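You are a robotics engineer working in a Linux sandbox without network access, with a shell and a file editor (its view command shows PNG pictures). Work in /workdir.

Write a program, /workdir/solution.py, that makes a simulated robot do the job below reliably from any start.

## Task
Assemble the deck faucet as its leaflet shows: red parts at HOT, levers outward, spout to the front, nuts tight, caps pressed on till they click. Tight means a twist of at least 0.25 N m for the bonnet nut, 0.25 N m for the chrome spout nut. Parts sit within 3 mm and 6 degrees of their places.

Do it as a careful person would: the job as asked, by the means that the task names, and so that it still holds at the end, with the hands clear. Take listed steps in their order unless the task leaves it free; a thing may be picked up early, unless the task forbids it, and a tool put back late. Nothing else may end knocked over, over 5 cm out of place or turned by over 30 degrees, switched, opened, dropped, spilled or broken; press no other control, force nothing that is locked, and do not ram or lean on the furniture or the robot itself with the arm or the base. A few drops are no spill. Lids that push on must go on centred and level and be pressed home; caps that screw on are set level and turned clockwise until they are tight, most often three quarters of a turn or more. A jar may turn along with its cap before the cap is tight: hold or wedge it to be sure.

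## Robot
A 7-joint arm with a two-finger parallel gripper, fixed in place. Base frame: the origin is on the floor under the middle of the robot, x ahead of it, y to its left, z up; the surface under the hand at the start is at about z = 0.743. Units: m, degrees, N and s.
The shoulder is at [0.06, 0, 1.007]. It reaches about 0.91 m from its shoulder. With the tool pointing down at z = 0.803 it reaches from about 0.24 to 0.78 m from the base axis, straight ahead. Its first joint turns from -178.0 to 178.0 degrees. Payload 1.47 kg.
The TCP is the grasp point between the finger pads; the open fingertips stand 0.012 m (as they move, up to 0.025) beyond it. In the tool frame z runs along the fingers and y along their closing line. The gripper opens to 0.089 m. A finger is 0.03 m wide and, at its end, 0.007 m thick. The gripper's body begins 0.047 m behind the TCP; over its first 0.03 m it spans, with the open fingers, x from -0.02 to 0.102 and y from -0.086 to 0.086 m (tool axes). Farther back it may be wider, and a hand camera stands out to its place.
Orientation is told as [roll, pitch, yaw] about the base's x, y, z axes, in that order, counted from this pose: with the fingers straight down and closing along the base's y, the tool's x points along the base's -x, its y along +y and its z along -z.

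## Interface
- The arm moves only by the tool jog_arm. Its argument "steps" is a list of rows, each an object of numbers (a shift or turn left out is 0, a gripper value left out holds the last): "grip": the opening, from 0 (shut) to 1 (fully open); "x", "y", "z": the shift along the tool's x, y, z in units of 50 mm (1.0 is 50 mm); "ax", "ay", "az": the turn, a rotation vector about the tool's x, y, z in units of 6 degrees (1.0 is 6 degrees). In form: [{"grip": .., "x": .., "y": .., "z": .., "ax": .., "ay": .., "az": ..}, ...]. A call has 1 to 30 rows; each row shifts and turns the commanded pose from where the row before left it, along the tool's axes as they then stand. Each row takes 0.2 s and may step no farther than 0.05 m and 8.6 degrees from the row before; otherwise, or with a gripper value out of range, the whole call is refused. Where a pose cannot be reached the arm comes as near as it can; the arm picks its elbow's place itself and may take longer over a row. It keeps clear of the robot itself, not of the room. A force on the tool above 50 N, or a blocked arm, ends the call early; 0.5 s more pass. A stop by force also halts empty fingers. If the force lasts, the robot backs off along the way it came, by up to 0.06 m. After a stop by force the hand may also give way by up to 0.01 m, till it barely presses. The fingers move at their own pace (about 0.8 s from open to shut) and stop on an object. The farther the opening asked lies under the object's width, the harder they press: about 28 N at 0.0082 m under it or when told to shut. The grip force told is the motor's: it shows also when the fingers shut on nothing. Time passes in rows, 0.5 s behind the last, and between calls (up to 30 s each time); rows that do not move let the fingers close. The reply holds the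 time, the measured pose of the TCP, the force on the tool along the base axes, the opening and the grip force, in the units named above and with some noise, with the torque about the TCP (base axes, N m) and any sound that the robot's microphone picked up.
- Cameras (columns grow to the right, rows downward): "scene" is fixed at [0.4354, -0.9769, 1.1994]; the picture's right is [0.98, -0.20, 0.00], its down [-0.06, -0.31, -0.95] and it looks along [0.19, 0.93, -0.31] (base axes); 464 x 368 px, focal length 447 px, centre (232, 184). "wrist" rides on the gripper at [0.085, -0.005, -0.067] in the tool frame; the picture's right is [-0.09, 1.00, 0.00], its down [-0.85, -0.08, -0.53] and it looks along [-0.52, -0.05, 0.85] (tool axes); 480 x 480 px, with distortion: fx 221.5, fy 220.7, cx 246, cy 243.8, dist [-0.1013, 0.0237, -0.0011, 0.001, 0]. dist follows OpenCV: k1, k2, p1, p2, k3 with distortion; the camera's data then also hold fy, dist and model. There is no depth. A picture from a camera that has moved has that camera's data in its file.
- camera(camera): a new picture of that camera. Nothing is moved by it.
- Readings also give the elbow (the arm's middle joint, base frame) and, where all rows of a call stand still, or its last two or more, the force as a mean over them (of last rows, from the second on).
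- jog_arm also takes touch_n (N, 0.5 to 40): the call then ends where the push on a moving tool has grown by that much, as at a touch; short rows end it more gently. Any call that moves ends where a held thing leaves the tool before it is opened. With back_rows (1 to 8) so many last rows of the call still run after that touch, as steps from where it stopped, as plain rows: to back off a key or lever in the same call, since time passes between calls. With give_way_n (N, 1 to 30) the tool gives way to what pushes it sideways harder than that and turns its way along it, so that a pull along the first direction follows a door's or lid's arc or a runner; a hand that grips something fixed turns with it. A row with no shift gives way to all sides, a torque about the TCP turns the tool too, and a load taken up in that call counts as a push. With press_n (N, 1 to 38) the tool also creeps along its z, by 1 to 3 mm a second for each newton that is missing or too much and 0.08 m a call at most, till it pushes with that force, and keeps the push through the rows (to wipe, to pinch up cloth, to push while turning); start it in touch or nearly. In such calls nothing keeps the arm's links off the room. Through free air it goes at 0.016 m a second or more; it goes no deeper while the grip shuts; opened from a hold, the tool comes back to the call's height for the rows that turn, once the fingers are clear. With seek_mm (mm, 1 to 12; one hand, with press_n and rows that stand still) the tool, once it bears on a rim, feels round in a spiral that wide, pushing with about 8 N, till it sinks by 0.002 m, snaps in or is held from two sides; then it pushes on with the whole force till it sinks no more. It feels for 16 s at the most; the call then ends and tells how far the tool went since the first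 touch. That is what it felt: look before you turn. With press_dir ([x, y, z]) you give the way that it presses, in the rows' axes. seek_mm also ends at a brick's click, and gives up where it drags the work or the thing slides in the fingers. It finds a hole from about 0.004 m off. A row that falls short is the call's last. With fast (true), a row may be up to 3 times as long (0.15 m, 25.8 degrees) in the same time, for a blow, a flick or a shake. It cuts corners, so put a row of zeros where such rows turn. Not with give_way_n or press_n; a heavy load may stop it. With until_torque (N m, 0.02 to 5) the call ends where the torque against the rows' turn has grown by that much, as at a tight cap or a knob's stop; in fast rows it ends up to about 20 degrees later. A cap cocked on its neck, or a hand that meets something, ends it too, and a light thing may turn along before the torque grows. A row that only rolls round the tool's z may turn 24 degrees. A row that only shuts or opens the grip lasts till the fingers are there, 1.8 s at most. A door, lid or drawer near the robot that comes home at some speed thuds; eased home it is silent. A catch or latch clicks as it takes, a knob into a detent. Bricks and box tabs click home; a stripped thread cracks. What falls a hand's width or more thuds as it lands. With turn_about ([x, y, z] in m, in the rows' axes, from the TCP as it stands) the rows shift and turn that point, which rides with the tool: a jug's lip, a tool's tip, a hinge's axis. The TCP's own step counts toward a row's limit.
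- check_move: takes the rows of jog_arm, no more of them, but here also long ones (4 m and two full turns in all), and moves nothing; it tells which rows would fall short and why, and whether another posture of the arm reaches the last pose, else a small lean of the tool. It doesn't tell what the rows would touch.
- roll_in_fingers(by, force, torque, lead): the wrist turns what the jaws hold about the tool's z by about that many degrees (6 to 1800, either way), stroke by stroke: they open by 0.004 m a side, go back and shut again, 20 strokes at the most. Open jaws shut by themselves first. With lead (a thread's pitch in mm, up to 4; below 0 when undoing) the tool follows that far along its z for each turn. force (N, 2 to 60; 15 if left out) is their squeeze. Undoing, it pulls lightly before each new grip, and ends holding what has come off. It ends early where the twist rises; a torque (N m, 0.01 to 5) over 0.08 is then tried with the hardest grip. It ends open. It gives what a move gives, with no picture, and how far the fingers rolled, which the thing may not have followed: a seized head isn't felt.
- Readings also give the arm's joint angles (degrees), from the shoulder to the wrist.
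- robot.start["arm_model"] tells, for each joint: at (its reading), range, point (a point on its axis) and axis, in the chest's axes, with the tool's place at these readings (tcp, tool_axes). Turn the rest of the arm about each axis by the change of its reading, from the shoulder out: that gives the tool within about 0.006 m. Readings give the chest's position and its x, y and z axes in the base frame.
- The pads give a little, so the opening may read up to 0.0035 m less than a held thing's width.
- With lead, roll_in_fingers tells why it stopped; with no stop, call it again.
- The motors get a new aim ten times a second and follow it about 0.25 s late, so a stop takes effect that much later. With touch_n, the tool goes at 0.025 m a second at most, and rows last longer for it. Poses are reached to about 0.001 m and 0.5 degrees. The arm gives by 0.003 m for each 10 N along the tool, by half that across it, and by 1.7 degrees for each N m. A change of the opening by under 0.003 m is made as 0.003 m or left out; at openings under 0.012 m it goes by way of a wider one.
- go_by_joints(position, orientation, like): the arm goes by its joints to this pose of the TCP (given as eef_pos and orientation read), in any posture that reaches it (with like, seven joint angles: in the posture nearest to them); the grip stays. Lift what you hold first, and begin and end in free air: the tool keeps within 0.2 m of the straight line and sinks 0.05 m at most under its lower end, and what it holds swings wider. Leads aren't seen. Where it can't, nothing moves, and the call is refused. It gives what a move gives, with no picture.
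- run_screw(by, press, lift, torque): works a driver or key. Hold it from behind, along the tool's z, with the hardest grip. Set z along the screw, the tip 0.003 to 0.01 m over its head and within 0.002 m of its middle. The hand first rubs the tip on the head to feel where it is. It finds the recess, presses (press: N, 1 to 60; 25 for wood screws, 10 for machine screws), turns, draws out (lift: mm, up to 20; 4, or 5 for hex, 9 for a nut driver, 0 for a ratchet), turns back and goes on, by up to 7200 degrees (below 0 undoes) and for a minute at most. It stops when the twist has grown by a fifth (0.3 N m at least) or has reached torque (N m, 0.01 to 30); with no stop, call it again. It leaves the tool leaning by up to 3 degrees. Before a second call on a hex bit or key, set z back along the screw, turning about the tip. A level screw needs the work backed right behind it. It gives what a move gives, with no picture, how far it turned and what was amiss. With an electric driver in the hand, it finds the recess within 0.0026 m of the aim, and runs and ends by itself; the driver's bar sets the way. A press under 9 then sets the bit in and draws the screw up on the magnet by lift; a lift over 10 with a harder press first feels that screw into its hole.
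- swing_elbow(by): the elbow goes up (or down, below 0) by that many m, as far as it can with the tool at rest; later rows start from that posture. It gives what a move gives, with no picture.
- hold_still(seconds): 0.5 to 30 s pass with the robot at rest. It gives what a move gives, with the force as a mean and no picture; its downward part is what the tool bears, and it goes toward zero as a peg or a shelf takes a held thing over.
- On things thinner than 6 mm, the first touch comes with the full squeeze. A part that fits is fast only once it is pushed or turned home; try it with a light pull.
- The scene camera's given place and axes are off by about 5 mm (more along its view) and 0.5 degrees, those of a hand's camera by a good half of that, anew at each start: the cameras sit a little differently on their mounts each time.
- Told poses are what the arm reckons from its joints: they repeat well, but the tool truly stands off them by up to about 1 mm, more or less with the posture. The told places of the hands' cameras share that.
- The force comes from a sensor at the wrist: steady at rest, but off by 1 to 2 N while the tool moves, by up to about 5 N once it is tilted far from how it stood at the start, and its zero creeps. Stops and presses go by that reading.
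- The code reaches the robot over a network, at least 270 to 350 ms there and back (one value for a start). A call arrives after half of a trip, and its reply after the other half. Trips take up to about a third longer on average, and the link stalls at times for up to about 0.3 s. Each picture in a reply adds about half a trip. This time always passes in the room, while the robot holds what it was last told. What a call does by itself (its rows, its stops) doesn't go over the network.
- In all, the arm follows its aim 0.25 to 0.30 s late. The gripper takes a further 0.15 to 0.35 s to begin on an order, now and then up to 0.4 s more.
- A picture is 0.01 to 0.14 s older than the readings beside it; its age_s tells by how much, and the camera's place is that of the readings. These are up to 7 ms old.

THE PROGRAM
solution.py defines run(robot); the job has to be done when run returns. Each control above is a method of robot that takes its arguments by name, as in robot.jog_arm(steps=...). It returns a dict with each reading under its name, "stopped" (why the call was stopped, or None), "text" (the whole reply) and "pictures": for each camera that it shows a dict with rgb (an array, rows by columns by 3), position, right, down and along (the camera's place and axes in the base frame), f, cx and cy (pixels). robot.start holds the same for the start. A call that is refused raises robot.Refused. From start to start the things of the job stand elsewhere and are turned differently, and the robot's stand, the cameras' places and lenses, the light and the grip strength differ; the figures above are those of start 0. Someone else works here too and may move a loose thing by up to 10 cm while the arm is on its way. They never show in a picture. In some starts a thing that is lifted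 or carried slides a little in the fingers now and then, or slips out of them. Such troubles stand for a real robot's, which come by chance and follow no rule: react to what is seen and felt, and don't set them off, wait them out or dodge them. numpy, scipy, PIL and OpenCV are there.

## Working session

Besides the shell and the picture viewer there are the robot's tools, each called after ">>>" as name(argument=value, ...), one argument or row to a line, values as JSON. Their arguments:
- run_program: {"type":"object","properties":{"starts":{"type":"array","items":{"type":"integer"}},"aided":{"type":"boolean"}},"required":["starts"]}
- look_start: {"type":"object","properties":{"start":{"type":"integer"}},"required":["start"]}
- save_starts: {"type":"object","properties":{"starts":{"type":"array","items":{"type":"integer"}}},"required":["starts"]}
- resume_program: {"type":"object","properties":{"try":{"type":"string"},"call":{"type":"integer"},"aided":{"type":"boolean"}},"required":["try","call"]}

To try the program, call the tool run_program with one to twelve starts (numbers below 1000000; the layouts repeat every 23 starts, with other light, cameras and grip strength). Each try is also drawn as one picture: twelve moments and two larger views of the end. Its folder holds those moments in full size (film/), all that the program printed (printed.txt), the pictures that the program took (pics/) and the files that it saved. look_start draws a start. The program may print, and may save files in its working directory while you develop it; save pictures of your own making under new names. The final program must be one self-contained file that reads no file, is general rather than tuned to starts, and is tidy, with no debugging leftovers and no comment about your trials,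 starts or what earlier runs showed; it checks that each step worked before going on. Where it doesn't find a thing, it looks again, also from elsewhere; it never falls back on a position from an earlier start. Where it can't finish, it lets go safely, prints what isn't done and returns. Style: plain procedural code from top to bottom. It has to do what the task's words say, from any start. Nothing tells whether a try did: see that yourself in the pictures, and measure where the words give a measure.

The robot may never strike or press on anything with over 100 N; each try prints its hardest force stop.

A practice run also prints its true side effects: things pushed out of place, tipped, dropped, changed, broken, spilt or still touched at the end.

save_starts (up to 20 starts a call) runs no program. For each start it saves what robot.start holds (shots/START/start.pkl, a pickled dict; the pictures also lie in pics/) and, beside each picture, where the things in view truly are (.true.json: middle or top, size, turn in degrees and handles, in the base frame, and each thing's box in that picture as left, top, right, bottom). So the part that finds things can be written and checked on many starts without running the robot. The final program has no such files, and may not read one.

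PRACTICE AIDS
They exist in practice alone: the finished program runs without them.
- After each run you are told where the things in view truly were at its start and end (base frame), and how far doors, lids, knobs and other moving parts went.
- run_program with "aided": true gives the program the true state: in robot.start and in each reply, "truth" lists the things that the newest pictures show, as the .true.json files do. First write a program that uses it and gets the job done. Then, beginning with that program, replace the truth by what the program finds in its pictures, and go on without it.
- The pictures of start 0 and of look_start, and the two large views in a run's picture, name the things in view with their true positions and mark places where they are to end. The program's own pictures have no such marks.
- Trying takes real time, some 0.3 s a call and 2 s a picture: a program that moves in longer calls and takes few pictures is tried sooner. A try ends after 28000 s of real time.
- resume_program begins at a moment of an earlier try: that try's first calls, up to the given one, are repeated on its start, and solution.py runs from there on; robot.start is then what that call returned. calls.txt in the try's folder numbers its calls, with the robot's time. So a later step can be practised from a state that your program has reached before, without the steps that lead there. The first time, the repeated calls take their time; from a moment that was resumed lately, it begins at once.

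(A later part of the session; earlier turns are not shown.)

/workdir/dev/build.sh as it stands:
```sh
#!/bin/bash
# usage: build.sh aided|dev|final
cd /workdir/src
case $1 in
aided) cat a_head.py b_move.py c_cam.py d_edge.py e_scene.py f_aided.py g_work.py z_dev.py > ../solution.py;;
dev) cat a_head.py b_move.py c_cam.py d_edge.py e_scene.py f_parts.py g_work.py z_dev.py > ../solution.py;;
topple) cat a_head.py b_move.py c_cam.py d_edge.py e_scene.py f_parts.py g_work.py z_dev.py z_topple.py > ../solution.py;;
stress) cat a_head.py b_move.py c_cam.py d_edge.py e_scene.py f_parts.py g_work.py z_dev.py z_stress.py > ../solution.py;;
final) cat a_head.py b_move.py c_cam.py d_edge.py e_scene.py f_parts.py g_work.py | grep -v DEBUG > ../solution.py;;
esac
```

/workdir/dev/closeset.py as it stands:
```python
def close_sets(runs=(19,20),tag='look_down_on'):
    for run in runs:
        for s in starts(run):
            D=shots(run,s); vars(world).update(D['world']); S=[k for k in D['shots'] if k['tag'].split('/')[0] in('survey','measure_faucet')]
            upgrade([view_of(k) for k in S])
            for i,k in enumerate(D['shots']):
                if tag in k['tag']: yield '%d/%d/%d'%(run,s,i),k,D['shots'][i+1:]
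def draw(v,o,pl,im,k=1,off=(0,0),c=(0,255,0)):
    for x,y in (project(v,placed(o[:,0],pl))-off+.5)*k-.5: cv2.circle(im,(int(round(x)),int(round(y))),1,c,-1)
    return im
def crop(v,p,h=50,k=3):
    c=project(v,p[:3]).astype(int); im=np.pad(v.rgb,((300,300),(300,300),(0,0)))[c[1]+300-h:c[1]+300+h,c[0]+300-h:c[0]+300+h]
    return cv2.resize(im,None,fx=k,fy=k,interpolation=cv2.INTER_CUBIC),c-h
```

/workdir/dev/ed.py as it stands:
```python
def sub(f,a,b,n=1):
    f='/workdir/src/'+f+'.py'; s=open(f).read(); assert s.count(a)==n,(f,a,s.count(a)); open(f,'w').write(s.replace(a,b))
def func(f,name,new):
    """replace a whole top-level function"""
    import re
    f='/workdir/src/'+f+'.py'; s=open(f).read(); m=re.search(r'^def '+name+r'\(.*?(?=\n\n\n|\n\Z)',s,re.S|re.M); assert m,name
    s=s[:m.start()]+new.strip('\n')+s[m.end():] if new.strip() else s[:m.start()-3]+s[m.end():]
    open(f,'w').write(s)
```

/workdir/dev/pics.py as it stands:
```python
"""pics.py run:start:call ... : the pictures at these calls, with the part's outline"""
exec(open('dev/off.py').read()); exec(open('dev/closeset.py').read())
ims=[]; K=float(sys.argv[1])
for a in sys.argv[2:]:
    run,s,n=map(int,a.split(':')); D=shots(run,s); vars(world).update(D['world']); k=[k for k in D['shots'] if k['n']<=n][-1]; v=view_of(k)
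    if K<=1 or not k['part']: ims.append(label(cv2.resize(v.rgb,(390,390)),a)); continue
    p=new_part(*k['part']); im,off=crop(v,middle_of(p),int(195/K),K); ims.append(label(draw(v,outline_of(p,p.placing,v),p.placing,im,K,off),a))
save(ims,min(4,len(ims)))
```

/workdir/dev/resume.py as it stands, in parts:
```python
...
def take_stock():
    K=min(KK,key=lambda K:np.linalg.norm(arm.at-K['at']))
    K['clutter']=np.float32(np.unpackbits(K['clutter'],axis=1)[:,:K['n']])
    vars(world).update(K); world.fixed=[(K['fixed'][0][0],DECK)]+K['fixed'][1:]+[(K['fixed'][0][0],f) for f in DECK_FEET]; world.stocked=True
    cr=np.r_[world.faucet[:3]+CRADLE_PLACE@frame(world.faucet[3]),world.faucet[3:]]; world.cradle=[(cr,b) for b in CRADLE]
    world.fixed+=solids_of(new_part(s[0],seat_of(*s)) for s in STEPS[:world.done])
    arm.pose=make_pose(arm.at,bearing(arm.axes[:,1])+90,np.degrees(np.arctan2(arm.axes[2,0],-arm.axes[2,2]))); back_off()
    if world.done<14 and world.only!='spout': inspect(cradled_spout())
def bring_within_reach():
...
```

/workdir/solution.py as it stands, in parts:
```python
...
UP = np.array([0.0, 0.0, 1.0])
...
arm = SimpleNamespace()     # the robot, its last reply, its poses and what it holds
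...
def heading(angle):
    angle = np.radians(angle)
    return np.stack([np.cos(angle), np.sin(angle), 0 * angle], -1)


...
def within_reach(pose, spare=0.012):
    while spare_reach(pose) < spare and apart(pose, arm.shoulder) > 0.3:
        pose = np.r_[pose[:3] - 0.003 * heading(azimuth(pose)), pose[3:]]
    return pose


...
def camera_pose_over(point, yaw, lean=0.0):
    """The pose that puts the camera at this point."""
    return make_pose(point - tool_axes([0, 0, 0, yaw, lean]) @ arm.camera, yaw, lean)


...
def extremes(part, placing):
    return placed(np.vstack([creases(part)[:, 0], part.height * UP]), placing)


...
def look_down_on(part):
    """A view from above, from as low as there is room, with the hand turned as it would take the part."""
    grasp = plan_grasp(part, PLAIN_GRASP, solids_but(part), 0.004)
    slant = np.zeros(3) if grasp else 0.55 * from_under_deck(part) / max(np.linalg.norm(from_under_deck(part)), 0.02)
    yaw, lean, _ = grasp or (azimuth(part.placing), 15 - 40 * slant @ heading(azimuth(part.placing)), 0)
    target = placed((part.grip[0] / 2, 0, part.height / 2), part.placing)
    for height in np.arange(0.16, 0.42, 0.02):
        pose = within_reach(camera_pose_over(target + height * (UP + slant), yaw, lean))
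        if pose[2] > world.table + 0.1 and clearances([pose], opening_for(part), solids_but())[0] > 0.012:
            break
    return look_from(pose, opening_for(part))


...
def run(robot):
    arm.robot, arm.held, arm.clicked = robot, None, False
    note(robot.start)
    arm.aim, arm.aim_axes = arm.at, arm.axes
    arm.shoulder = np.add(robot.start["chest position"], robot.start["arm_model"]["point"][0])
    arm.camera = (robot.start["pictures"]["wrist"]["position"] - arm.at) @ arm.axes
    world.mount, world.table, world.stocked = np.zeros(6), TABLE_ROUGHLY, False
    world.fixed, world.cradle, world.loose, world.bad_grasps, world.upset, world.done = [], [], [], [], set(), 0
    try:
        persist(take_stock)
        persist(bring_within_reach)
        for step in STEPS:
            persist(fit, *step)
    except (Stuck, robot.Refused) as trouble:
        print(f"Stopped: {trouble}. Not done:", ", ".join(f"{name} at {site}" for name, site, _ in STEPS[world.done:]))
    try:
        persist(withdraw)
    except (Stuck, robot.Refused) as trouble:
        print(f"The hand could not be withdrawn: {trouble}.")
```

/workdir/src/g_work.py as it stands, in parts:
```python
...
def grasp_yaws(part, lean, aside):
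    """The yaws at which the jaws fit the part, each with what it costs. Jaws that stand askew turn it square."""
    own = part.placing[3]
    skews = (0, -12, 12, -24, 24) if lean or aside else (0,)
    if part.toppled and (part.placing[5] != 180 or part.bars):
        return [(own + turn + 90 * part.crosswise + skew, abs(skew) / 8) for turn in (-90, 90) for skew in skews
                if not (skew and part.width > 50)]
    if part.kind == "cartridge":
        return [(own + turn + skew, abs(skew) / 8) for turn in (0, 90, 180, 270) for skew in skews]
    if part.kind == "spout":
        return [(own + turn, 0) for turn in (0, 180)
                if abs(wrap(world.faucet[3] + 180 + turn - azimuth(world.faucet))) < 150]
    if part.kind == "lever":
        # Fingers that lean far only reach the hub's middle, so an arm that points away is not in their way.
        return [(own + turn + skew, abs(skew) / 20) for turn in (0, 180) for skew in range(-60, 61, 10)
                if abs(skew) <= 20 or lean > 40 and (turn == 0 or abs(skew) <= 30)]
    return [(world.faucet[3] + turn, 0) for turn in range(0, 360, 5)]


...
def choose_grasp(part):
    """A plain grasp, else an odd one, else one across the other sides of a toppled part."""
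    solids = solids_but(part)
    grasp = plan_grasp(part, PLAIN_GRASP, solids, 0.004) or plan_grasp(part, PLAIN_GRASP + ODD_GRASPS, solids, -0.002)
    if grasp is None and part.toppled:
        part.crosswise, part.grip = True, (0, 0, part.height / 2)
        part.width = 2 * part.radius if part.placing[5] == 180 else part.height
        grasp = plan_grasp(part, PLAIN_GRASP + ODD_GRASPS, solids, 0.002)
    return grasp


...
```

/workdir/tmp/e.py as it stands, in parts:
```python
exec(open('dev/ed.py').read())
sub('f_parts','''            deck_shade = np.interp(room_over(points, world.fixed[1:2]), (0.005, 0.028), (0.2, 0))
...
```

View /workdir/tmp/s.png

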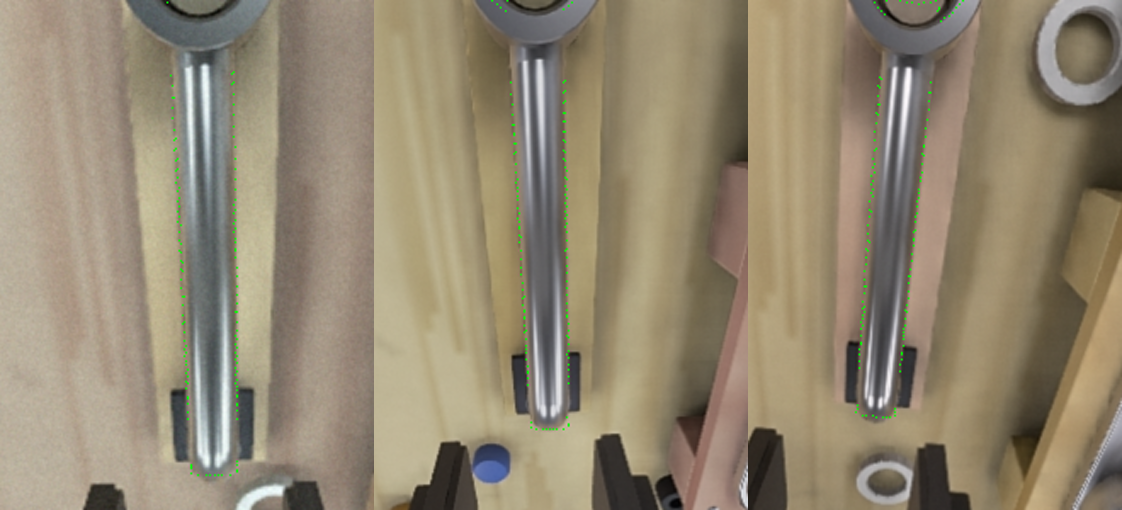

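```bash
cd /workdir && python3 - <<'E'
exec(open('dev/ed.py').read())
sub('f_parts','''    for height in np.arange(0.16, 0.42, 0.02):
        pose = within_reach(camera_pose_over(target + height * (UP + slant), yaw, lean))
''','''    extent = ((extremes(part, part.placing) - target) @ heading(yaw)).max() + 0.02
    for height in np.arange(0.16, 0.42, 0.02):
        cut_off = np.clip(extent - height * arm.view_edge, 0, 0.035) * heading(yaw)
        pose = within_reach(camera_pose_over(target + cut_off + height * (UP + slant), yaw, lean))
''')
sub('g_work','''    arm.camera = (robot.start["pictures"]["wrist"]["position"] - arm.at) @ arm.axes
''','''    picture = robot.start["pictures"]["wrist"]
    top_ray = (np.multiply(picture["along"], picture["f"]) - np.multiply(picture["down"], picture["cy"])) @ arm.axes
    arm.camera, arm.view_edge = (picture["position"] - arm.at) @ arm.axes, top_ray[0] / top_ray[2]
''')
E
python3 dev/resume.py 66:311:438:9:10 && sed -i 's/^    if world.done<14 and/    world.upset={"lever"}\n&/' solution.py
```

```text
(no output)
```

>>> resume_program(
  try="066_start311",
  call=438,
  aided=true,
)

```text
start 311: the program ran to its end; ended at 1294 s after 95 calls; force stops 0; side effects: none; picture: runs/069_start311/film.png
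truly, at the start (base frame, m): rubber valve seat middle [0.551, -0.111, 0.758], turned -127.0 degrees; red valve cartridge middle [0.441, -0.556, 0.778], turned -112.0 degrees; chrome valve cover middle [0.645, -0.172, 0.767], turned -151.0 degrees; faucet lever middle [0.796, -0.136, 0.758], turned -54.0 degrees; white bearing ring middle [0.554, -0.212, 0.754], turned -159.0 degrees; rubber valve seat middle [0.397, -0.529, 0.758], turned -88.0 degrees; blue valve cartridge middle [0.719, -0.118, 0.778], turned -168.0 degrees; chrome valve cover middle [0.412, -0.748, 0.767], turned -103.0 degrees; faucet lever middle [0.246, -0.681, 0.758], turned -4.0 degrees; white bearing ring middle [0.328, -0.302, 0.754], turned -168.0 degrees; swing spout middle [0.432, -0.34, 0.787], turned -31.0 degrees; bonnet nut middle [0.671, -0.3, 0.758], turned -117.0 degrees; red index button middle [0.307, -0.588, 0.756], turned -110.0 degrees; bonnet nut middle [0.368, -0.654, 0.758], turned -96.0 degrees; blue index button middle [0.51, -0.177, 0.756], turned -136.0 degrees; chrome spout nut middle [0.808, -0.3, 0.756], turned -114.0 degrees
truly, at the end (base frame, m): red valve cartridge middle [0.589, -0.313, 0.86], turned -121.0 degrees; chrome valve cover middle [0.589, -0.313, 0.844], turned -166.0 degrees; faucet lever middle [0.603, -0.289, 0.87], turned 59.0 degrees; white bearing ring middle [0.554, -0.212, 0.754], turned -159.0 degrees; blue valve cartridge middle [0.477, -0.496, 0.86], turned -121.0 degrees; chrome valve cover middle [0.478, -0.496, 0.844], turned -71.0 degrees; faucet lever middle [0.463, -0.52, 0.87], turned -121.0 degrees; white bearing ring middle [0.328, -0.302, 0.754], turned -168.0 degrees; swing spout middle [0.432, -0.34, 0.787], turned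 -31.0 degrees; red index button middle [0.307, -0.588, 0.756], turned -110.0 degrees; blue index button middle [0.51, -0.177, 0.756], turned -136.0 degrees; chrome spout nut middle [0.58, -0.013, 0.756], turned -94.0 degrees; black dome cap middle [0.292, -0.486, 0.758], turned -134.0 degrees
91 Stopped: end of test. Not done: red button at HOT, blue button
```

```bash
cd /workdir && d=$(ls -d runs/*_start311 | tail -1); echo $d; grep -E 'guess lever|!!|dbg|close_on|let_go/move|stand_up/move' $d/log.txt | cut -c1-190
```

```text
runs/069_start311
  guess lever 0.87 [ 0.466 -0.609] -> lever r90 m1.68 l0.86 q0.44 e15 [-7.  4.] | lever r-90 m1.57 l0.83 q0.36 e7 [-17. -10.]
  guess lever 0.86 [ 0.459 -0.605] -> lever r90 m1.67 l0.86 q0.43 e14 [ 2. -2.] | lever r-90 m1.57 l0.83 q0.37 e9 [ -9. -14.]
40 1159.7 fit/fit/fetch/take/close_on/set_grip lever [0.4552, -0.611, 0.7862] [0.0, 10.2, 124.8] F [-0.4, -0.4, 0.6] Tz -0.01 o 0.0168  TRUE [0.471, -0.634, 0.761] -55.0 tilt 90
45 1170.5 fit/fit/fetch/set_aside/let_go/move lever [0.3679, -0.5841, 0.8152] [0.2, 9.9, 120.7] F [0.0, -0.4, 0.5] Tz -0.01 o 0.0376  TRUE [0.382, -0.609, 0.761] -59.0 tilt 90
  guess lever 0.86 [ 0.375 -0.58 ] -> lever r90 m1.74 l0.87 q0.53 e28 [ 1. -2.] | lever r-90 m1.56 l0.84 q0.34 e9 [-12. -11.]
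52 1186.3 fit/fit/fetch/take/close_on/set_grip lever [0.3848, -0.6082, 0.7705] [-0.1, 0.1, 31.3] F [0.0, -0.5, 0.7] Tz -0.01 o 0.084  TRUE [0.382, -0.609, 0.761] -59.0 tilt 90
65 1220.7 fit/fit/fetch/stand_up/move lever [0.1845, -0.5161, 0.832] [0.0, 52.8, 103.6] F [0.3, -0.2, 0.3] Tz -0.06 o 0.0888  TRUE [0.186, -0.523, 0.758] 15.0 tilt 0
  guess lever 0.00 [ 0.186 -0.525] -> lever r0 m1.84 l0.89 q0.70 e54 [-27.  -7.] | lever r180 m1.80 l0.91 q0.65 e44 [-26.  -7.]
  dbg lever felt 0.0 [2.279  1.3113]
82 1264.6 fit/fit/fetch/take/close_on/set_grip lever [0.1596, -0.5314, 0.7774] [0.0, 0.0, 15.0] F [0.0, -0.3, 0.7] Tz -0.04 o 0.0284  TRUE [0.186, -0.523, 0.758] 16.0 tilt 0
  dbg lever {} short 14.0
  dbg lever {'press_n': 9} short -0.3
91 1286.6 fit/fit/let_go/move lever [0.4793, -0.4952, 0.9198] [0.0, -0.1, -120.8] F [0.0, -0.1, 0.6] Tz -0.02 o 0.0404  TRUE [0.463, -0.52, 0.87] -121.0 tilt 3
  !! Stopped: end of test. Not done: red button at HOT, blue button at COLD, ring at the post, spout at the post, ring at the post, spout nut at the post, cap at the post
```

```bash
cd /workdir && dev/build.sh final && cp solution.py tmp/final_2.py && awk 'length>120' solution.py; dev/build.sh dev
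```

```text
(no output)
```

>>> run_program(
  starts=[308,331,86,133,324,318,319,320],
  aided=true,
)

```text
start 308: the program ran to its end; ended at 1207 s after 516 calls; force stops 0; side effects: none; picture: runs/070_start308/film.png
truly, at the start (base frame, m): rubber valve seat middle [0.577, -0.027, 0.757], turned -153.0 degrees; red valve cartridge middle [0.626, 0.132, 0.776], turned -71.0 degrees; chrome valve cover middle [0.671, -0.029, 0.765], turned -109.0 degrees; faucet lever middle [0.829, 0.119, 0.757], turned -35.0 degrees; white bearing ring middle [0.437, -0.129, 0.753], turned -80.0 degrees; rubber valve seat middle [0.57, -0.371, 0.757], turned -125.0 degrees; blue valve cartridge middle [0.544, -0.439, 0.776], turned -139.0 degrees; chrome valve cover middle [0.679, -0.539, 0.765], turned -135.0 degrees; faucet lever middle [0.456, -0.562, 0.757], turned -9.0 degrees; white bearing ring middle [0.381, -0.314, 0.753], turned -133.0 degrees; swing spout middle [0.489, -0.204, 0.782], turned -19.0 degrees; bonnet nut middle [0.449, 0.018, 0.757], turned -112.0 degrees; red index button middle [0.429, -0.435, 0.756], turned -94.0 degrees; bonnet nut middle [0.503, -0.515, 0.757], turned -112.0 degrees; blue index button middle [0.679, 0.035, 0.756], turned -72.0 degrees; chrome spout nut middle [0.776, 0.066, 0.755], turned -109.0 degrees
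truly, at the end (base frame, m): chrome valve cover middle [0.637, -0.109, 0.841], turned -117.0 degrees; faucet lever middle [0.643, -0.084, 0.866], turned 77.0 degrees; white bearing ring middle [0.616, -0.206, 0.837], turned -77.0 degrees; chrome valve cover middle [0.594, -0.303, 0.841], turned -105.0 degrees; faucet lever middle [0.588, -0.328, 0.866], turned -103.0 degrees; white bearing ring middle [0.616, -0.206, 0.878], turned -104.0 degrees; swing spout middle [0.553, -0.192, 0.864], turned -103.0 degrees; red index button middle [0.637, -0.109, 0.88], turned -59.0 degrees; blue index button middle [0.594, -0.303, 0.88], turned -87.0 degrees; chrome spout nut middle [0.615, -0.206, 0.887], turned -142.0 degrees; black dome cap middle [0.615, -0.206, 0.902], turned -35.0 degrees; faucet leaflet middle [0.855, -0.272, 0.89], turned -103.0 degrees

start 331: the program ran to its end; ended at 1270 s after 522 calls; force stops 0; side effects: none; picture: runs/070_start331/film.png
truly, at the start (base frame, m): rubber valve seat middle [0.577, -0.027, 0.757], turned -153.0 degrees; red valve cartridge middle [0.626, 0.132, 0.776], turned -71.0 degrees; chrome valve cover middle [0.671, -0.029, 0.765], turned -109.0 degrees; faucet lever middle [0.829, 0.119, 0.757], turned -35.0 degrees; white bearing ring middle [0.437, -0.129, 0.753], turned -80.0 degrees; rubber valve seat middle [0.57, -0.371, 0.757], turned -125.0 degrees; blue valve cartridge middle [0.544, -0.439, 0.776], turned -139.0 degrees; chrome valve cover middle [0.679, -0.539, 0.765], turned -135.0 degrees; faucet lever middle [0.456, -0.562, 0.757], turned -9.0 degrees; white bearing ring middle [0.381, -0.314, 0.753], turned -133.0 degrees; swing spout middle [0.489, -0.204, 0.782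], turned -19.0 degrees; bonnet nut middle [0.449, 0.018, 0.757], turned -112.0 degrees; red index button middle [0.429, -0.435, 0.756], turned -94.0 degrees; bonnet nut middle [0.503, -0.515, 0.757], turned -112.0 degrees; blue index button middle [0.679, 0.035, 0.756], turned -72.0 degrees; chrome spout nut middle [0.776, 0.066, 0.755], turned -109.0 degrees
truly, at the end (base frame, m): chrome valve cover middle [0.638, -0.11, 0.841], turned -117.0 degrees; faucet lever middle [0.643, -0.084, 0.866], turned 77.0 degrees; white bearing ring middle [0.616, -0.206, 0.837], turned -78.0 degrees; chrome valve cover middle [0.593, -0.303, 0.841], turned -105.0 degrees; faucet lever middle [0.588, -0.328, 0.866], turned -103.0 degrees; white bearing ring middle [0.616, -0.206, 0.878], turned -105.0 degrees; swing spout middle [0.553, -0.191, 0.864], turned -104.0 degrees; red index button middle [0.637, -0.109, 0.88], turned -59.0 degrees; blue index button middle [0.594, -0.303, 0.88], turned -86.0 degrees; chrome spout nut middle [0.615, -0.206, 0.887], turned -143.0 degrees; black dome cap middle [0.615, -0.206, 0.902], turned -34.0 degrees; faucet leaflet middle [0.855, -0.272, 0.89], turned -103.0 degrees

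start 86: the program ran to its end; ended at 1296 s after 521 calls; force stops 0; side effects: none; picture: runs/070_start86/film.png
truly, at the start (base frame, m): rubber valve seat middle [0.57, 0.146, 0.742], turned -100.0 degrees; red valve cartridge middle [0.671, 0.288, 0.762], turned -47.0 degrees; chrome valve cover middle [0.719, 0.174, 0.751], turned -94.0 degrees; faucet lever middle [0.598, 0.374, 0.742], turned 32.0 degrees; white bearing ring middle [0.545, -0.225, 0.738], turned -71.0 degrees; rubber valve seat middle [0.448, -0.205, 0.742], turned -31.0 degrees; blue valve cartridge middle [0.718, -0.211, 0.762], turned -140.0 degrees; chrome valve cover middle [0.854, -0.268, 0.751], turned -90.0 degrees; faucet lever middle [0.658, -0.393, 0.742], turned -5.0 degrees; white bearing ring middle [0.588, -0.167, 0.738], turned -85.0 degrees; swing spout middle [0.552, -0.033, 0.771], turned 3.0 degrees; bonnet nut middle [0.659, 0.161, 0.742], turned -78.0 degrees; red index button middle [0.688, -0.318, 0.74], turned -70.0 degrees; bonnet nut middle [0.681, -0.249, 0.742], turned -91.0 degrees; blue index button middle [0.547, 0.326, 0.74], turned -127.0 degrees; chrome spout nut middle [0.73, 0.297, 0.74], turned -82.0 degrees
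truly, at the end (base frame, m): chrome valve cover middle [0.667, 0.079, 0.828], turned -114.0 degrees; faucet lever middle [0.666, 0.106, 0.855], turned 93.0 degrees; white bearing ring middle [0.673, -0.029, 0.868], turned -43.0 degrees; chrome valve cover middle [0.678, -0.136, 0.828], turned -70.0 degrees; faucet lever middle [0.679, -0.164, 0.855], turned -87.0 degrees; white bearing ring middle [0.673, -0.029, 0.824], turned -133.0 degrees; swing spout middle [0.603, -0.032, 0.853], turned -88.0 degrees; red index button middle [0.667, 0.078, 0.871], turned -40.0 degrees; blue index button middle [0.678, -0.136, 0.871], turned -157.0 degrees; chrome spout nut middle [0.672, -0.029, 0.879], turned 114.0 degrees; black dome cap middle [0.672, -0.029, 0.895], turned -81.0 degrees; faucet leaflet middle [0.891, 0.041, 0.872], turned -88.0 degrees
428 the spout nut slipped out of the fingers.

start 133: the program ran to its end; ended at 1514 s after 640 calls; force stops 0; side effects: none; picture: runs/070_start133/film.png
truly, at the start (base frame, m): rubber valve seat middle [0.537, 0.368, 0.748], turned -104.0 degrees; red valve cartridge middle [0.593, 0.451, 0.766], turned -45.0 degrees; chrome valve cover middle [0.693, 0.331, 0.756], turned -90.0 degrees; faucet lever middle [0.631, 0.549, 0.748], turned -30.0 degrees; white bearing ring middle [0.595, 0.169, 0.744], turned -69.0 degrees; rubber valve seat middle [0.596, -0.121, 0.748], turned -96.0 degrees; blue valve cartridge middle [0.72, -0.042, 0.766], turned -90.0 degrees; chrome valve cover middle [0.814, -0.144, 0.756], turned -40.0 degrees; faucet lever middle [0.6, -0.318, 0.748], turned 42.0 degrees; white bearing ring middle [0.675, -0.052, 0.744], turned -50.0 degrees; swing spout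 middle [0.541, 0.109, 0.774], turned 8.0 degrees; bonnet nut middle [0.617, 0.363, 0.748], turned -77.0 degrees; red index button middle [0.546, -0.208, 0.747], turned -91.0 degrees; bonnet nut middle [0.676, -0.206, 0.748], turned -58.0 degrees; blue index button middle [0.603, 0.277, 0.747], turned -59.0 degrees; chrome spout nut middle [0.65, 0.468, 0.746], turned -70.0 degrees
truly, at the end (base frame, m): chrome valve cover middle [0.649, 0.216, 0.83], turned -107.0 degrees; faucet lever middle [0.644, 0.24, 0.853], turned 97.0 degrees; white bearing ring middle [0.661, 0.123, 0.826], turned -79.0 degrees; chrome valve cover middle [0.674, 0.03, 0.83], turned -71.0 degrees; faucet lever middle [0.676, 0.006, 0.853], turned -82.0 degrees; white bearing ring middle [0.661, 0.123, 0.865], turned -41.0 degrees; swing spout middle [0.6, 0.115, 0.851], turned -83.0 degrees; red index button middle [0.648, 0.216, 0.867], turned -61.0 degrees; blue index button middle [0.673, 0.03, 0.867], turned -78.0 degrees; chrome spout nut middle [0.66, 0.123, 0.874], turned -25.0 degrees; black dome cap middle [0.66, 0.123, 0.888], turned -33.0 degrees; faucet leaflet middle [0.895, 0.117, 0.863], turned -86.0 degrees
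376 the cover is not where it was.
404 the cover slipped out of the fingers.

start 324: the program ran to its end; ended at 1349 s after 563 calls; force stops 0; side effects: none; picture: runs/070_start324/film.png
truly, at the start (base frame, m): rubber valve seat middle [0.749, -0.226, 0.739], turned 74.0 degrees; red valve cartridge middle [0.676, -0.301, 0.759], turned 122.0 degrees; chrome valve cover middle [0.598, -0.237, 0.748], turned 84.0 degrees; faucet lever middle [0.618, -0.429, 0.739], turned 159.0 degrees; white bearing ring middle [0.814, -0.204, 0.735], turned 101.0 degrees; rubber valve seat middle [0.697, 0.106, 0.739], turned 90.0 degrees; blue valve cartridge middle [0.545, 0.083, 0.759], turned 35.0 degrees; chrome valve cover middle [0.57, 0.283, 0.748], turned 79.0 degrees; faucet lever middle [0.433, 0.322, 0.739], turned 175.0 degrees; white bearing ring middle [0.771, 0.127, 0.735], turned 111.0 degrees; swing spout middle [0.763, -0.005, 0.769], turned -171.0 degrees; bonnet nut middle [0.671, -0.213, 0.738], turned 100.0 degrees; red index button middle [0.559, 0.164, 0.737], turned 87.0 degrees; bonnet nut middle [0.634, 0.205, 0.738], turned 80.0 degrees; blue index button middle [0.771, -0.348, 0.737], turned 98.0 degrees; chrome spout nut middle [0.716, 0.308, 0.737], turned 92.0 degrees
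truly, at the end (base frame, m): chrome valve cover middle [0.661, -0.13, 0.826], turned 94.0 degrees; faucet lever middle [0.665, -0.157, 0.853], turned -82.0 degrees; white bearing ring middle [0.644, -0.021, 0.867], turned 124.0 degrees; chrome valve cover middle [0.629, 0.087, 0.826], turned 59.0 degrees; faucet lever middle [0.624, 0.116, 0.853], turned 98.0 degrees; white bearing ring middle [0.644, -0.02, 0.821], turned 111.0 degrees; swing spout middle [0.715, -0.012, 0.851], turned 97.0 degrees; red index button middle [0.661, -0.129, 0.869], turned 92.0 degrees; blue index button middle [0.628, 0.088, 0.87], turned 134.0 degrees; chrome spout nut middle [0.644, -0.021, 0.878], turned 36.0 degrees; black dome cap middle [0.644, -0.021, 0.894], turned 165.0 degrees; faucet leaflet middle [0.412, -0.04, 0.871], turned 96.0 degrees

start 318: the program ran to its end; ended at 1354 s after 572 calls; force stops 0; side effects: none; picture: runs/070_start318/film.png
truly, at the start (base frame, m): rubber valve seat middle [0.578, 0.119, 0.749], turned -106.0 degrees; red valve cartridge middle [0.724, 0.248, 0.769], turned -89.0 degrees; chrome valve cover middle [0.754, 0.139, 0.758], turned -92.0 degrees; faucet lever middle [0.66, 0.341, 0.749], turned -28.0 degrees; white bearing ring middle [0.477, 0.07, 0.745], turned -135.0 degrees; rubber valve seat middle [0.514, -0.297, 0.749], turned -101.0 degrees; blue valve cartridge middle [0.671, -0.252, 0.769], turned -127.0 degrees; chrome valve cover middle [0.834, -0.308, 0.758], turned -115.0 degrees; faucet lever middle [0.586, -0.426, 0.749], turned 27.0 degrees; white bearing ring middle [0.501, -0.23, 0.745], turned -95.0 degrees; swing spout middle [0.538, -0.063, 0.778], turned -5.0 degrees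; bonnet nut middle [0.65, 0.123, 0.749], turned -85.0 degrees; red index button middle [0.434, -0.308, 0.747], turned -119.0 degrees; bonnet nut middle [0.623, -0.364, 0.749], turned -72.0 degrees; blue index button middle [0.462, 0.176, 0.747], turned -97.0 degrees; chrome spout nut middle [0.844, 0.186, 0.747], turned -111.0 degrees
truly, at the end (base frame, m): chrome valve cover middle [0.666, 0.04, 0.835], turned -106.0 degrees; faucet lever middle [0.666, 0.067, 0.862], turned 89.0 degrees; white bearing ring middle [0.665, -0.067, 0.875], turned -147.0 degrees; chrome valve cover middle [0.664, -0.173, 0.835], turned -93.0 degrees; faucet lever middle [0.663, -0.201, 0.862], turned -91.0 degrees; white bearing ring middle [0.664, -0.067, 0.831], turned -74.0 degrees; swing spout middle [0.595, -0.065, 0.859], turned -92.0 degrees; red index button middle [0.665, 0.04, 0.877], turned -78.0 degrees; blue index button middle [0.664, -0.173, 0.877], turned -122.0 degrees; chrome spout nut middle [0.664, -0.067, 0.885], turned 170.0 degrees; black dome cap middle [0.664, -0.067, 0.901], turned -101.0 degrees; faucet leaflet middle [0.9, -0.048, 0.864], turned -92.0 degrees
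116 the spout nut slipped out of the fingers.
236 the bonnet nut is no longer where it was.
239 the bonnet nut is not where it was.
361 the cover slipped out of the fingers.

start 319: the program ran to its end; ended at 1463 s after 619 calls; force stops 0; side effects: none; picture: runs/070_start319/film.png
truly, at the start (base frame, m): rubber valve seat middle [0.592, 0.088, 0.758], turned -84.0 degrees; red valve cartridge middle [0.635, -0.32, 0.777], turned -78.0 degrees; chrome valve cover middle [0.723, 0.012, 0.766], turned -75.0 degrees; faucet lever middle [0.605, 0.244, 0.758], turned -21.0 degrees; white bearing ring middle [0.511, 0.04, 0.754], turned -57.0 degrees; rubber valve seat middle [0.537, -0.356, 0.758], turned -75.0 degrees; blue valve cartridge middle [0.652, 0.198, 0.777], turned -113.0 degrees; chrome valve cover middle [0.724, -0.419, 0.766], turned -145.0 degrees; faucet lever middle [0.627, -0.516, 0.758], turned -17.0 degrees; white bearing ring middle [0.449, -0.315, 0.754], turned -97.0 degrees; swing spout middle [0.52, -0.126, 0.786], turned -6.0 degrees; bonnet nut middle [0.646, 0.091, 0.757], turned -87.0 degrees; red index button middle [0.715, 0.134, 0.756], turned -60.0 degrees; bonnet nut middle [0.617, -0.408, 0.757], turned -117.0 degrees; blue index button middle [0.495, 0.101, 0.756], turned -99.0 degrees; chrome spout nut middle [0.535, -0.462, 0.756], turned -76.0 degrees
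truly, at the end (base frame, m): chrome valve cover middle [0.65, -0.036, 0.843], turned -111.0 degrees; faucet lever middle [0.652, -0.009, 0.869], turned 84.0 degrees; white bearing ring middle [0.639, -0.139, 0.839], turned -69.0 degrees; chrome valve cover middle [0.629, -0.244, 0.843], turned -119.0 degrees; faucet lever middle [0.626, -0.27, 0.869], turned -96.0 degrees; white bearing ring middle [0.64, -0.14, 0.882], turned -59.0 degrees; swing spout middle [0.572, -0.131, 0.867], turned -97.0 degrees; red index button middle [0.649, -0.036, 0.884], turned -75.0 degrees; blue index button middle [0.629, -0.243, 0.884], turned -112.0 degrees; chrome spout nut middle [0.639, -0.139, 0.892], turned -26.0 degrees; black dome cap middle [0.639, -0.139, 0.907], turned -54.0 degrees; faucet leaflet middle [0.867, -0.126, 0.887], turned -95.0 degrees
127 the seat is no longer where it was.
130 the seat is not where it was.
175 the red cartridge slipped out of the fingers.
202 the fingers did not close on the red cartridge.
211 the fingers did not close on the red cartridge.
223 the hand cannot get at the red cartridge.
493 the spout slipped out of the fingers.

start 320: the program ran to its end; ended at 1210 s after 516 calls; force stops 0; side effects: none; picture: runs/070_start320/film.png
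truly, at the start (base frame, m): rubber valve seat middle [0.448, -0.016, 0.744], turned -83.0 degrees; red valve cartridge middle [0.691, -0.329, 0.763], turned -44.0 degrees; chrome valve cover middle [0.668, 0.033, 0.752], turned -96.0 degrees; faucet lever middle [0.818, 0.165, 0.744], turned -44.0 degrees; white bearing ring middle [0.51, -0.066, 0.74], turned -113.0 degrees; rubber valve seat middle [0.474, -0.281, 0.744], turned -88.0 degrees; blue valve cartridge middle [0.665, 0.126, 0.763], turned 179.0 degrees; chrome valve cover middle [0.554, -0.425, 0.752], turned -125.0 degrees; faucet lever middle [0.626, -0.578, 0.744], turned 11.0 degrees; white bearing ring middle [0.429, -0.272, 0.74], turned -103.0 degrees; swing spout middle [0.512, -0.177, 0.771], turned -18.0 degrees; bonnet nut middle [0.77, 0.055, 0.744], turned -132.0 degrees; red index button middle [0.405, -0.496, 0.743], turned -93.0 degrees; bonnet nut middle [0.541, -0.521, 0.744], turned -82.0 degrees; blue index button middle [0.604, 0.142, 0.743], turned -88.0 degrees; chrome spout nut middle [0.657, -0.028, 0.742], turned -84.0 degrees
truly, at the end (base frame, m): chrome valve cover middle [0.657, -0.111, 0.828], turned -111.0 degrees; faucet lever middle [0.662, -0.086, 0.853], turned 77.0 degrees; white bearing ring middle [0.634, -0.208, 0.824], turned -80.0 degrees; chrome valve cover middle [0.613, -0.305, 0.828], turned -94.0 degrees; faucet lever middle [0.606, -0.33, 0.853], turned -103.0 degrees; white bearing ring middle [0.635, -0.208, 0.865], turned -80.0 degrees; swing spout middle [0.571, -0.193, 0.851], turned -104.0 degrees; red index button middle [0.656, -0.111, 0.868], turned -51.0 degrees; blue index button middle [0.612, -0.305, 0.868], turned -114.0 degrees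; chrome spout nut middle [0.634, -0.208, 0.875], turned 168.0 degrees; black dome cap middle [0.634, -0.208, 0.89], turned -87.0 degrees; faucet leaflet middle [0.867, -0.288, 0.876], turned -105.0 degrees
```

```bash
cd /workdir && r=$(ls -d runs/*_start331 | tail -1 | cut -c6-8); echo $r; python3 dev/end.py $((10#$r)) | cut -c1-200; for f in runs/${r}_*/log.txt; do echo "$f $(grep 'dbg spout {' $f | awk '{printf "%s ",$NF}') $(grep 'guess spout 0' $f | grep -o -- '-> spout r0 m[^|]*' | cut -c13-45 | tr '\n' ';')"; done
```

```text
070
70 86 17 sea-0 sea-0 car-0 car-0 nut-0 nut-0 cov-0 cov-0 lev-0 lev-0 but+0 but+0 rin+0 rin+0 spo+0 nut+1 cap+1
70 133 17 sea-1 sea-1 car-1 car-1 nut-0 nut-0 cov+1 cov+1 lev-0 lev-0 but+0 but+0 rin+0 rin+1 spo+0 nut+1 cap+1
70 308 17 sea+1 sea+1 car+1 car+1 nut+1 nut+1 cov+2 cov+2 lev+2 lev+2 but+2 but+2 rin+2 rin+2 spo+2 nut+2 cap+2
70 318 17 sea-1 sea-1 car-0 car-0 nut-0 nut-0 cov-0 cov-0 lev-0 lev-0 but-0 but-0 rin+0 rin+1 spo-0y-2 nut+0 cap+1
70 319 17 sea-1 sea-1 car-0 car-0 nut-1 nut-1 cov+0 cov+0 lev-0 lev-0 but-0 but-0 rin+0 rin+1 spo+0 nut+1 cap+0
70 320 17 sea-1 sea-1 car-0 car-0 nut-1 nut-1 cov-0 cov-0 lev-0 lev-0 but+0 but+0 rin-0 rin+0 spo+0 nut+0 cap+1
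70 324 17 sea-0 sea-0 car+0 car+0 nut+1 nut+1 cov+1 cov+1 lev+0 lev+0 but+0 but+1 rin+0 rin+1 spo+1y-2 nut+2 cap+2
70 331 17 sea-0 sea-0 car-0 car-0 nut-0 nut-0 cov+1 cov+1 lev+0 lev+0 but+0 but+0 rin+1 rin+1 spo+1 nut+0 cap+1
runs/070_start133/log.txt 34.9 -0.6  m1.75 l0.53 q0.45 e51 [-1. 13.] ;m1.84 l0.59 q0.51 e58 [-0. -0.] ;
runs/070_start308/log.txt 40.1 28.2 1.3  m1.99 l0.70 q0.57 e70 [  0. -15.];m2.01 l0.72 q0.57 e77 [0. 0.] ;
runs/070_start318/log.txt -0.9  m2.06 l0.83 q0.47 e53 [ 0. 12.] ;m2.09 l0.83 q0.53 e60 [0. 0.] ;
runs/070_start319/log.txt -0.8  m2.09 l0.82 q0.54 e69 [ 1. 13.] ;m2.08 l0.82 q0.52 e63 [-0. -0.] ;m2.09 l0.82 q0.52 e59 [-0.  1.] ;m2.09 l0.83 q0.52 e60 [-0. -0.] ;
runs/070_start320/log.txt -0.7  m1.87 l0.68 q0.45 e50 [ 2. 13.] ;m1.97 l0.72 q0.51 e59 [ 0. -0.] ;
runs/070_start324/log.txt 42.7 24.4 -0.8  m1.97 l0.70 q0.55 e73 [  2. -11.];m1.96 l0.69 q0.53 e71 [-0. -0.] ;
runs/070_start331/log.txt 39.4 15.7 0.6  m2.06 l0.75 q0.63 e77 [  1. -15.];m2.06 l0.76 q0.60 e74 [ 0. -0.] ;
runs/070_start86/log.txt -0.2  m1.91 l0.66 q0.50 e81 [-0. 13.] ;m1.95 l0.67 q0.56 e80 [ 0. -0.] ;
```

```bash
cd /workdir && awk '/^175 /{p=1} /^250 /{p=0} p' runs/070_start319/log.txt | grep -E 'guess red|close_on|take/feel|  confirm|left the' | cut -c1-215; python3 dev/pics.py 2.5 70:319:196 70:319:198 70:319:205 70:319:207
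```

```text
175 402.2 fit/set_on/travel red cartridge [0.6139, -0.078, 0.9243] [0.1, -0.2, 176.6] F [0.6, -0.7, 0.0] Tz 0.0 o 0.0 heard: thud | stopped in row 14: the held thing left the tool TRUE [0.562, -0.06, 0.761] 168.0 ti
  guess red cartridge 0.78 [ 0.569 -0.086] -> red cartridge r106 m1.64 l0.77 q0.53 e25 [-0.  1.] | red cartridge r0 m0.93 l0.48 q0.27 e2 [ 1. 20.]
  guess red cartridge 0.77 [ 0.568 -0.085] -> red cartridge r106 m1.63 l0.77 q0.54 e25 [-0. -0.] | red cartridge r0 m0.93 l0.48 q0.27 e1 [-1. 19.]
  confirm red cartridge 1 q0.47 [-0.3  0.  -1. ]
  confirm red cartridge 2 q0.54 [ 0.1 -0.   0. ]
200 456.2 fit/fetch/take/feel_towards red cartridge [0.5705, -0.0595, 0.7809] [0.2, 10.1, 179.2] F [0.4, -0.3, 0.4] Tz 0.0 o 0.0672  TRUE [0.569, -0.057, 0.76] 90.0 tilt 106
201 458.7 fit/fetch/take/close_on/set_grip red cartridge [0.5733, -0.0608, 0.7877] [0.0, 10.6, 179.0] F [0.4, -1.7, 10.3] Tz 0.0 o 0.0319  TRUE [0.574, -0.05, 0.76] 120.0 tilt 106
202 461.2 fit/fetch/take/close_on/set_grip red cartridge [0.5729, -0.0607, 0.7877] [0.0, 10.6, 178.9] F [0.7, -0.2, 0.2] Tz -0.02 o 0.0672  TRUE [0.574, -0.049, 0.76] 116.0 tilt 106
  guess red cartridge 0.77 [ 0.569 -0.085] -> red cartridge r106 m1.65 l0.78 q0.54 e26 [3. 8.] | red cartridge r0 m0.91 l0.48 q0.24 e-1 [ 5. 29.]
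  confirm red cartridge 1 q0.46 [ 0.1 -0.1 -0.9]
  confirm red cartridge 2 q0.54 [-0.1 -0.1  0. ]
209 478.9 fit/fetch/take/feel_towards red cartridge [0.5735, -0.0507, 0.7815] [0.0, 9.8, 177.1] F [0.2, -0.1, 0.4] Tz 0.0 o 0.0672  TRUE [0.574, -0.049, 0.76] 116.0 tilt 106
210 481.0 fit/fetch/take/close_on/set_grip red cartridge [0.5762, -0.0528, 0.7874] [-0.1, 10.7, 177.0] F [-0.5, -2.5, 9.1] Tz 0.01 o 0.0319  TRUE [0.579, -0.042, 0.76] 120.0 tilt 106
211 483.3 fit/fetch/take/close_on/set_grip red cartridge [0.576, -0.0526, 0.7873] [-0.1, 10.7, 177.0] F [0.4, -0.2, 0.3] Tz -0.01 o 0.0672  TRUE [0.579, -0.041, 0.76] 114.0 tilt 106
  guess red cartridge 0.78 [ 0.572 -0.077] -> red cartridge r106 m1.63 l0.77 q0.52 e25 [4. 8.] | red cartridge r0 m0.93 l0.47 q0.30 e4 [ 7. 27.]
  guess red cartridge 0.81 [0.567 0.059] -> red cartridge r106 m1.68 l0.81 q0.55 e33 [ 2. -1.] | red cartridge r0 m0.95 l0.50 q0.30 e5 [ 3. 19.]
  guess red cartridge 0.81 [0.569 0.058] -> red cartridge r106 m1.67 l0.79 q0.55 e35 [0. 0.] | red cartridge r0 m0.91 l0.50 q0.21 e-4 [ 3. 24.]
  confirm red cartridge 1 q0.49 [ 0.1 -0.  -0.2]
  confirm red cartridge 2 q0.55 [-0.  0.  0.]
248 581.8 fit/fetch/take/feel_towards red cartridge [0.57, 0.0746, 0.7849] [0.2, -0.1, -95.8] F [0.3, -0.5, 0.4] Tz 0.0 o 0.0389  TRUE [0.572, 0.086, 0.76] 112.0 tilt 106
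249 583.7 fit/fetch/take/close_on/set_grip red cartridge [0.5704, 0.0746, 0.7853] [-0.1, 0.3, -95.8] F [0.8, -0.1, 0.9] Tz -0.01 o 0.0264  TRUE [0.572, 0.087, 0.76] 114.0 tilt 106
```

View /workdir/tmp/s.png

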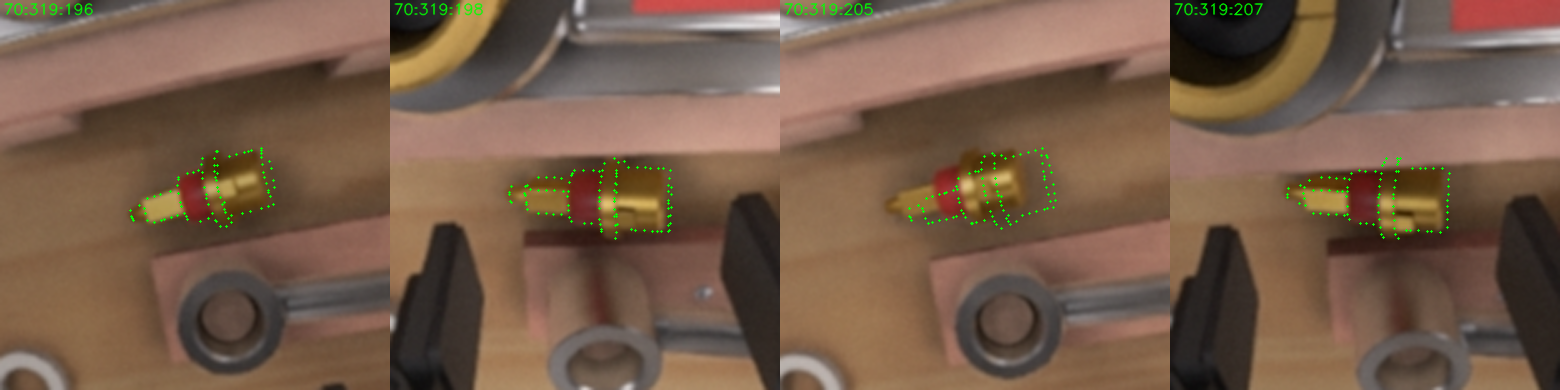

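```bash
cd /workdir && python3 - <<'E'
exec(open('dev/ed.py').read())
sub('g_work','''    if grasp is None and part.toppled:
''','''    if grasp is None and part.toppled and part.kind != "cartridge":
''')
sub('g_work','else one across the other sides of a toppled part.','else one across the other sides of a toppled part that is not pointed.')
sub('g_work','''if not (skew and part.width > 50)]''','''if skew == 0 or part.kind != "lever" or part.crosswise]''')
E
cp -r src tmp/src_v10; dev/build.sh final && cp solution.py tmp/final_3.py && awk 'length>120' solution.py; python3 -c "import solution"; rm -rf __pycache__
```

```text
(no output)
```

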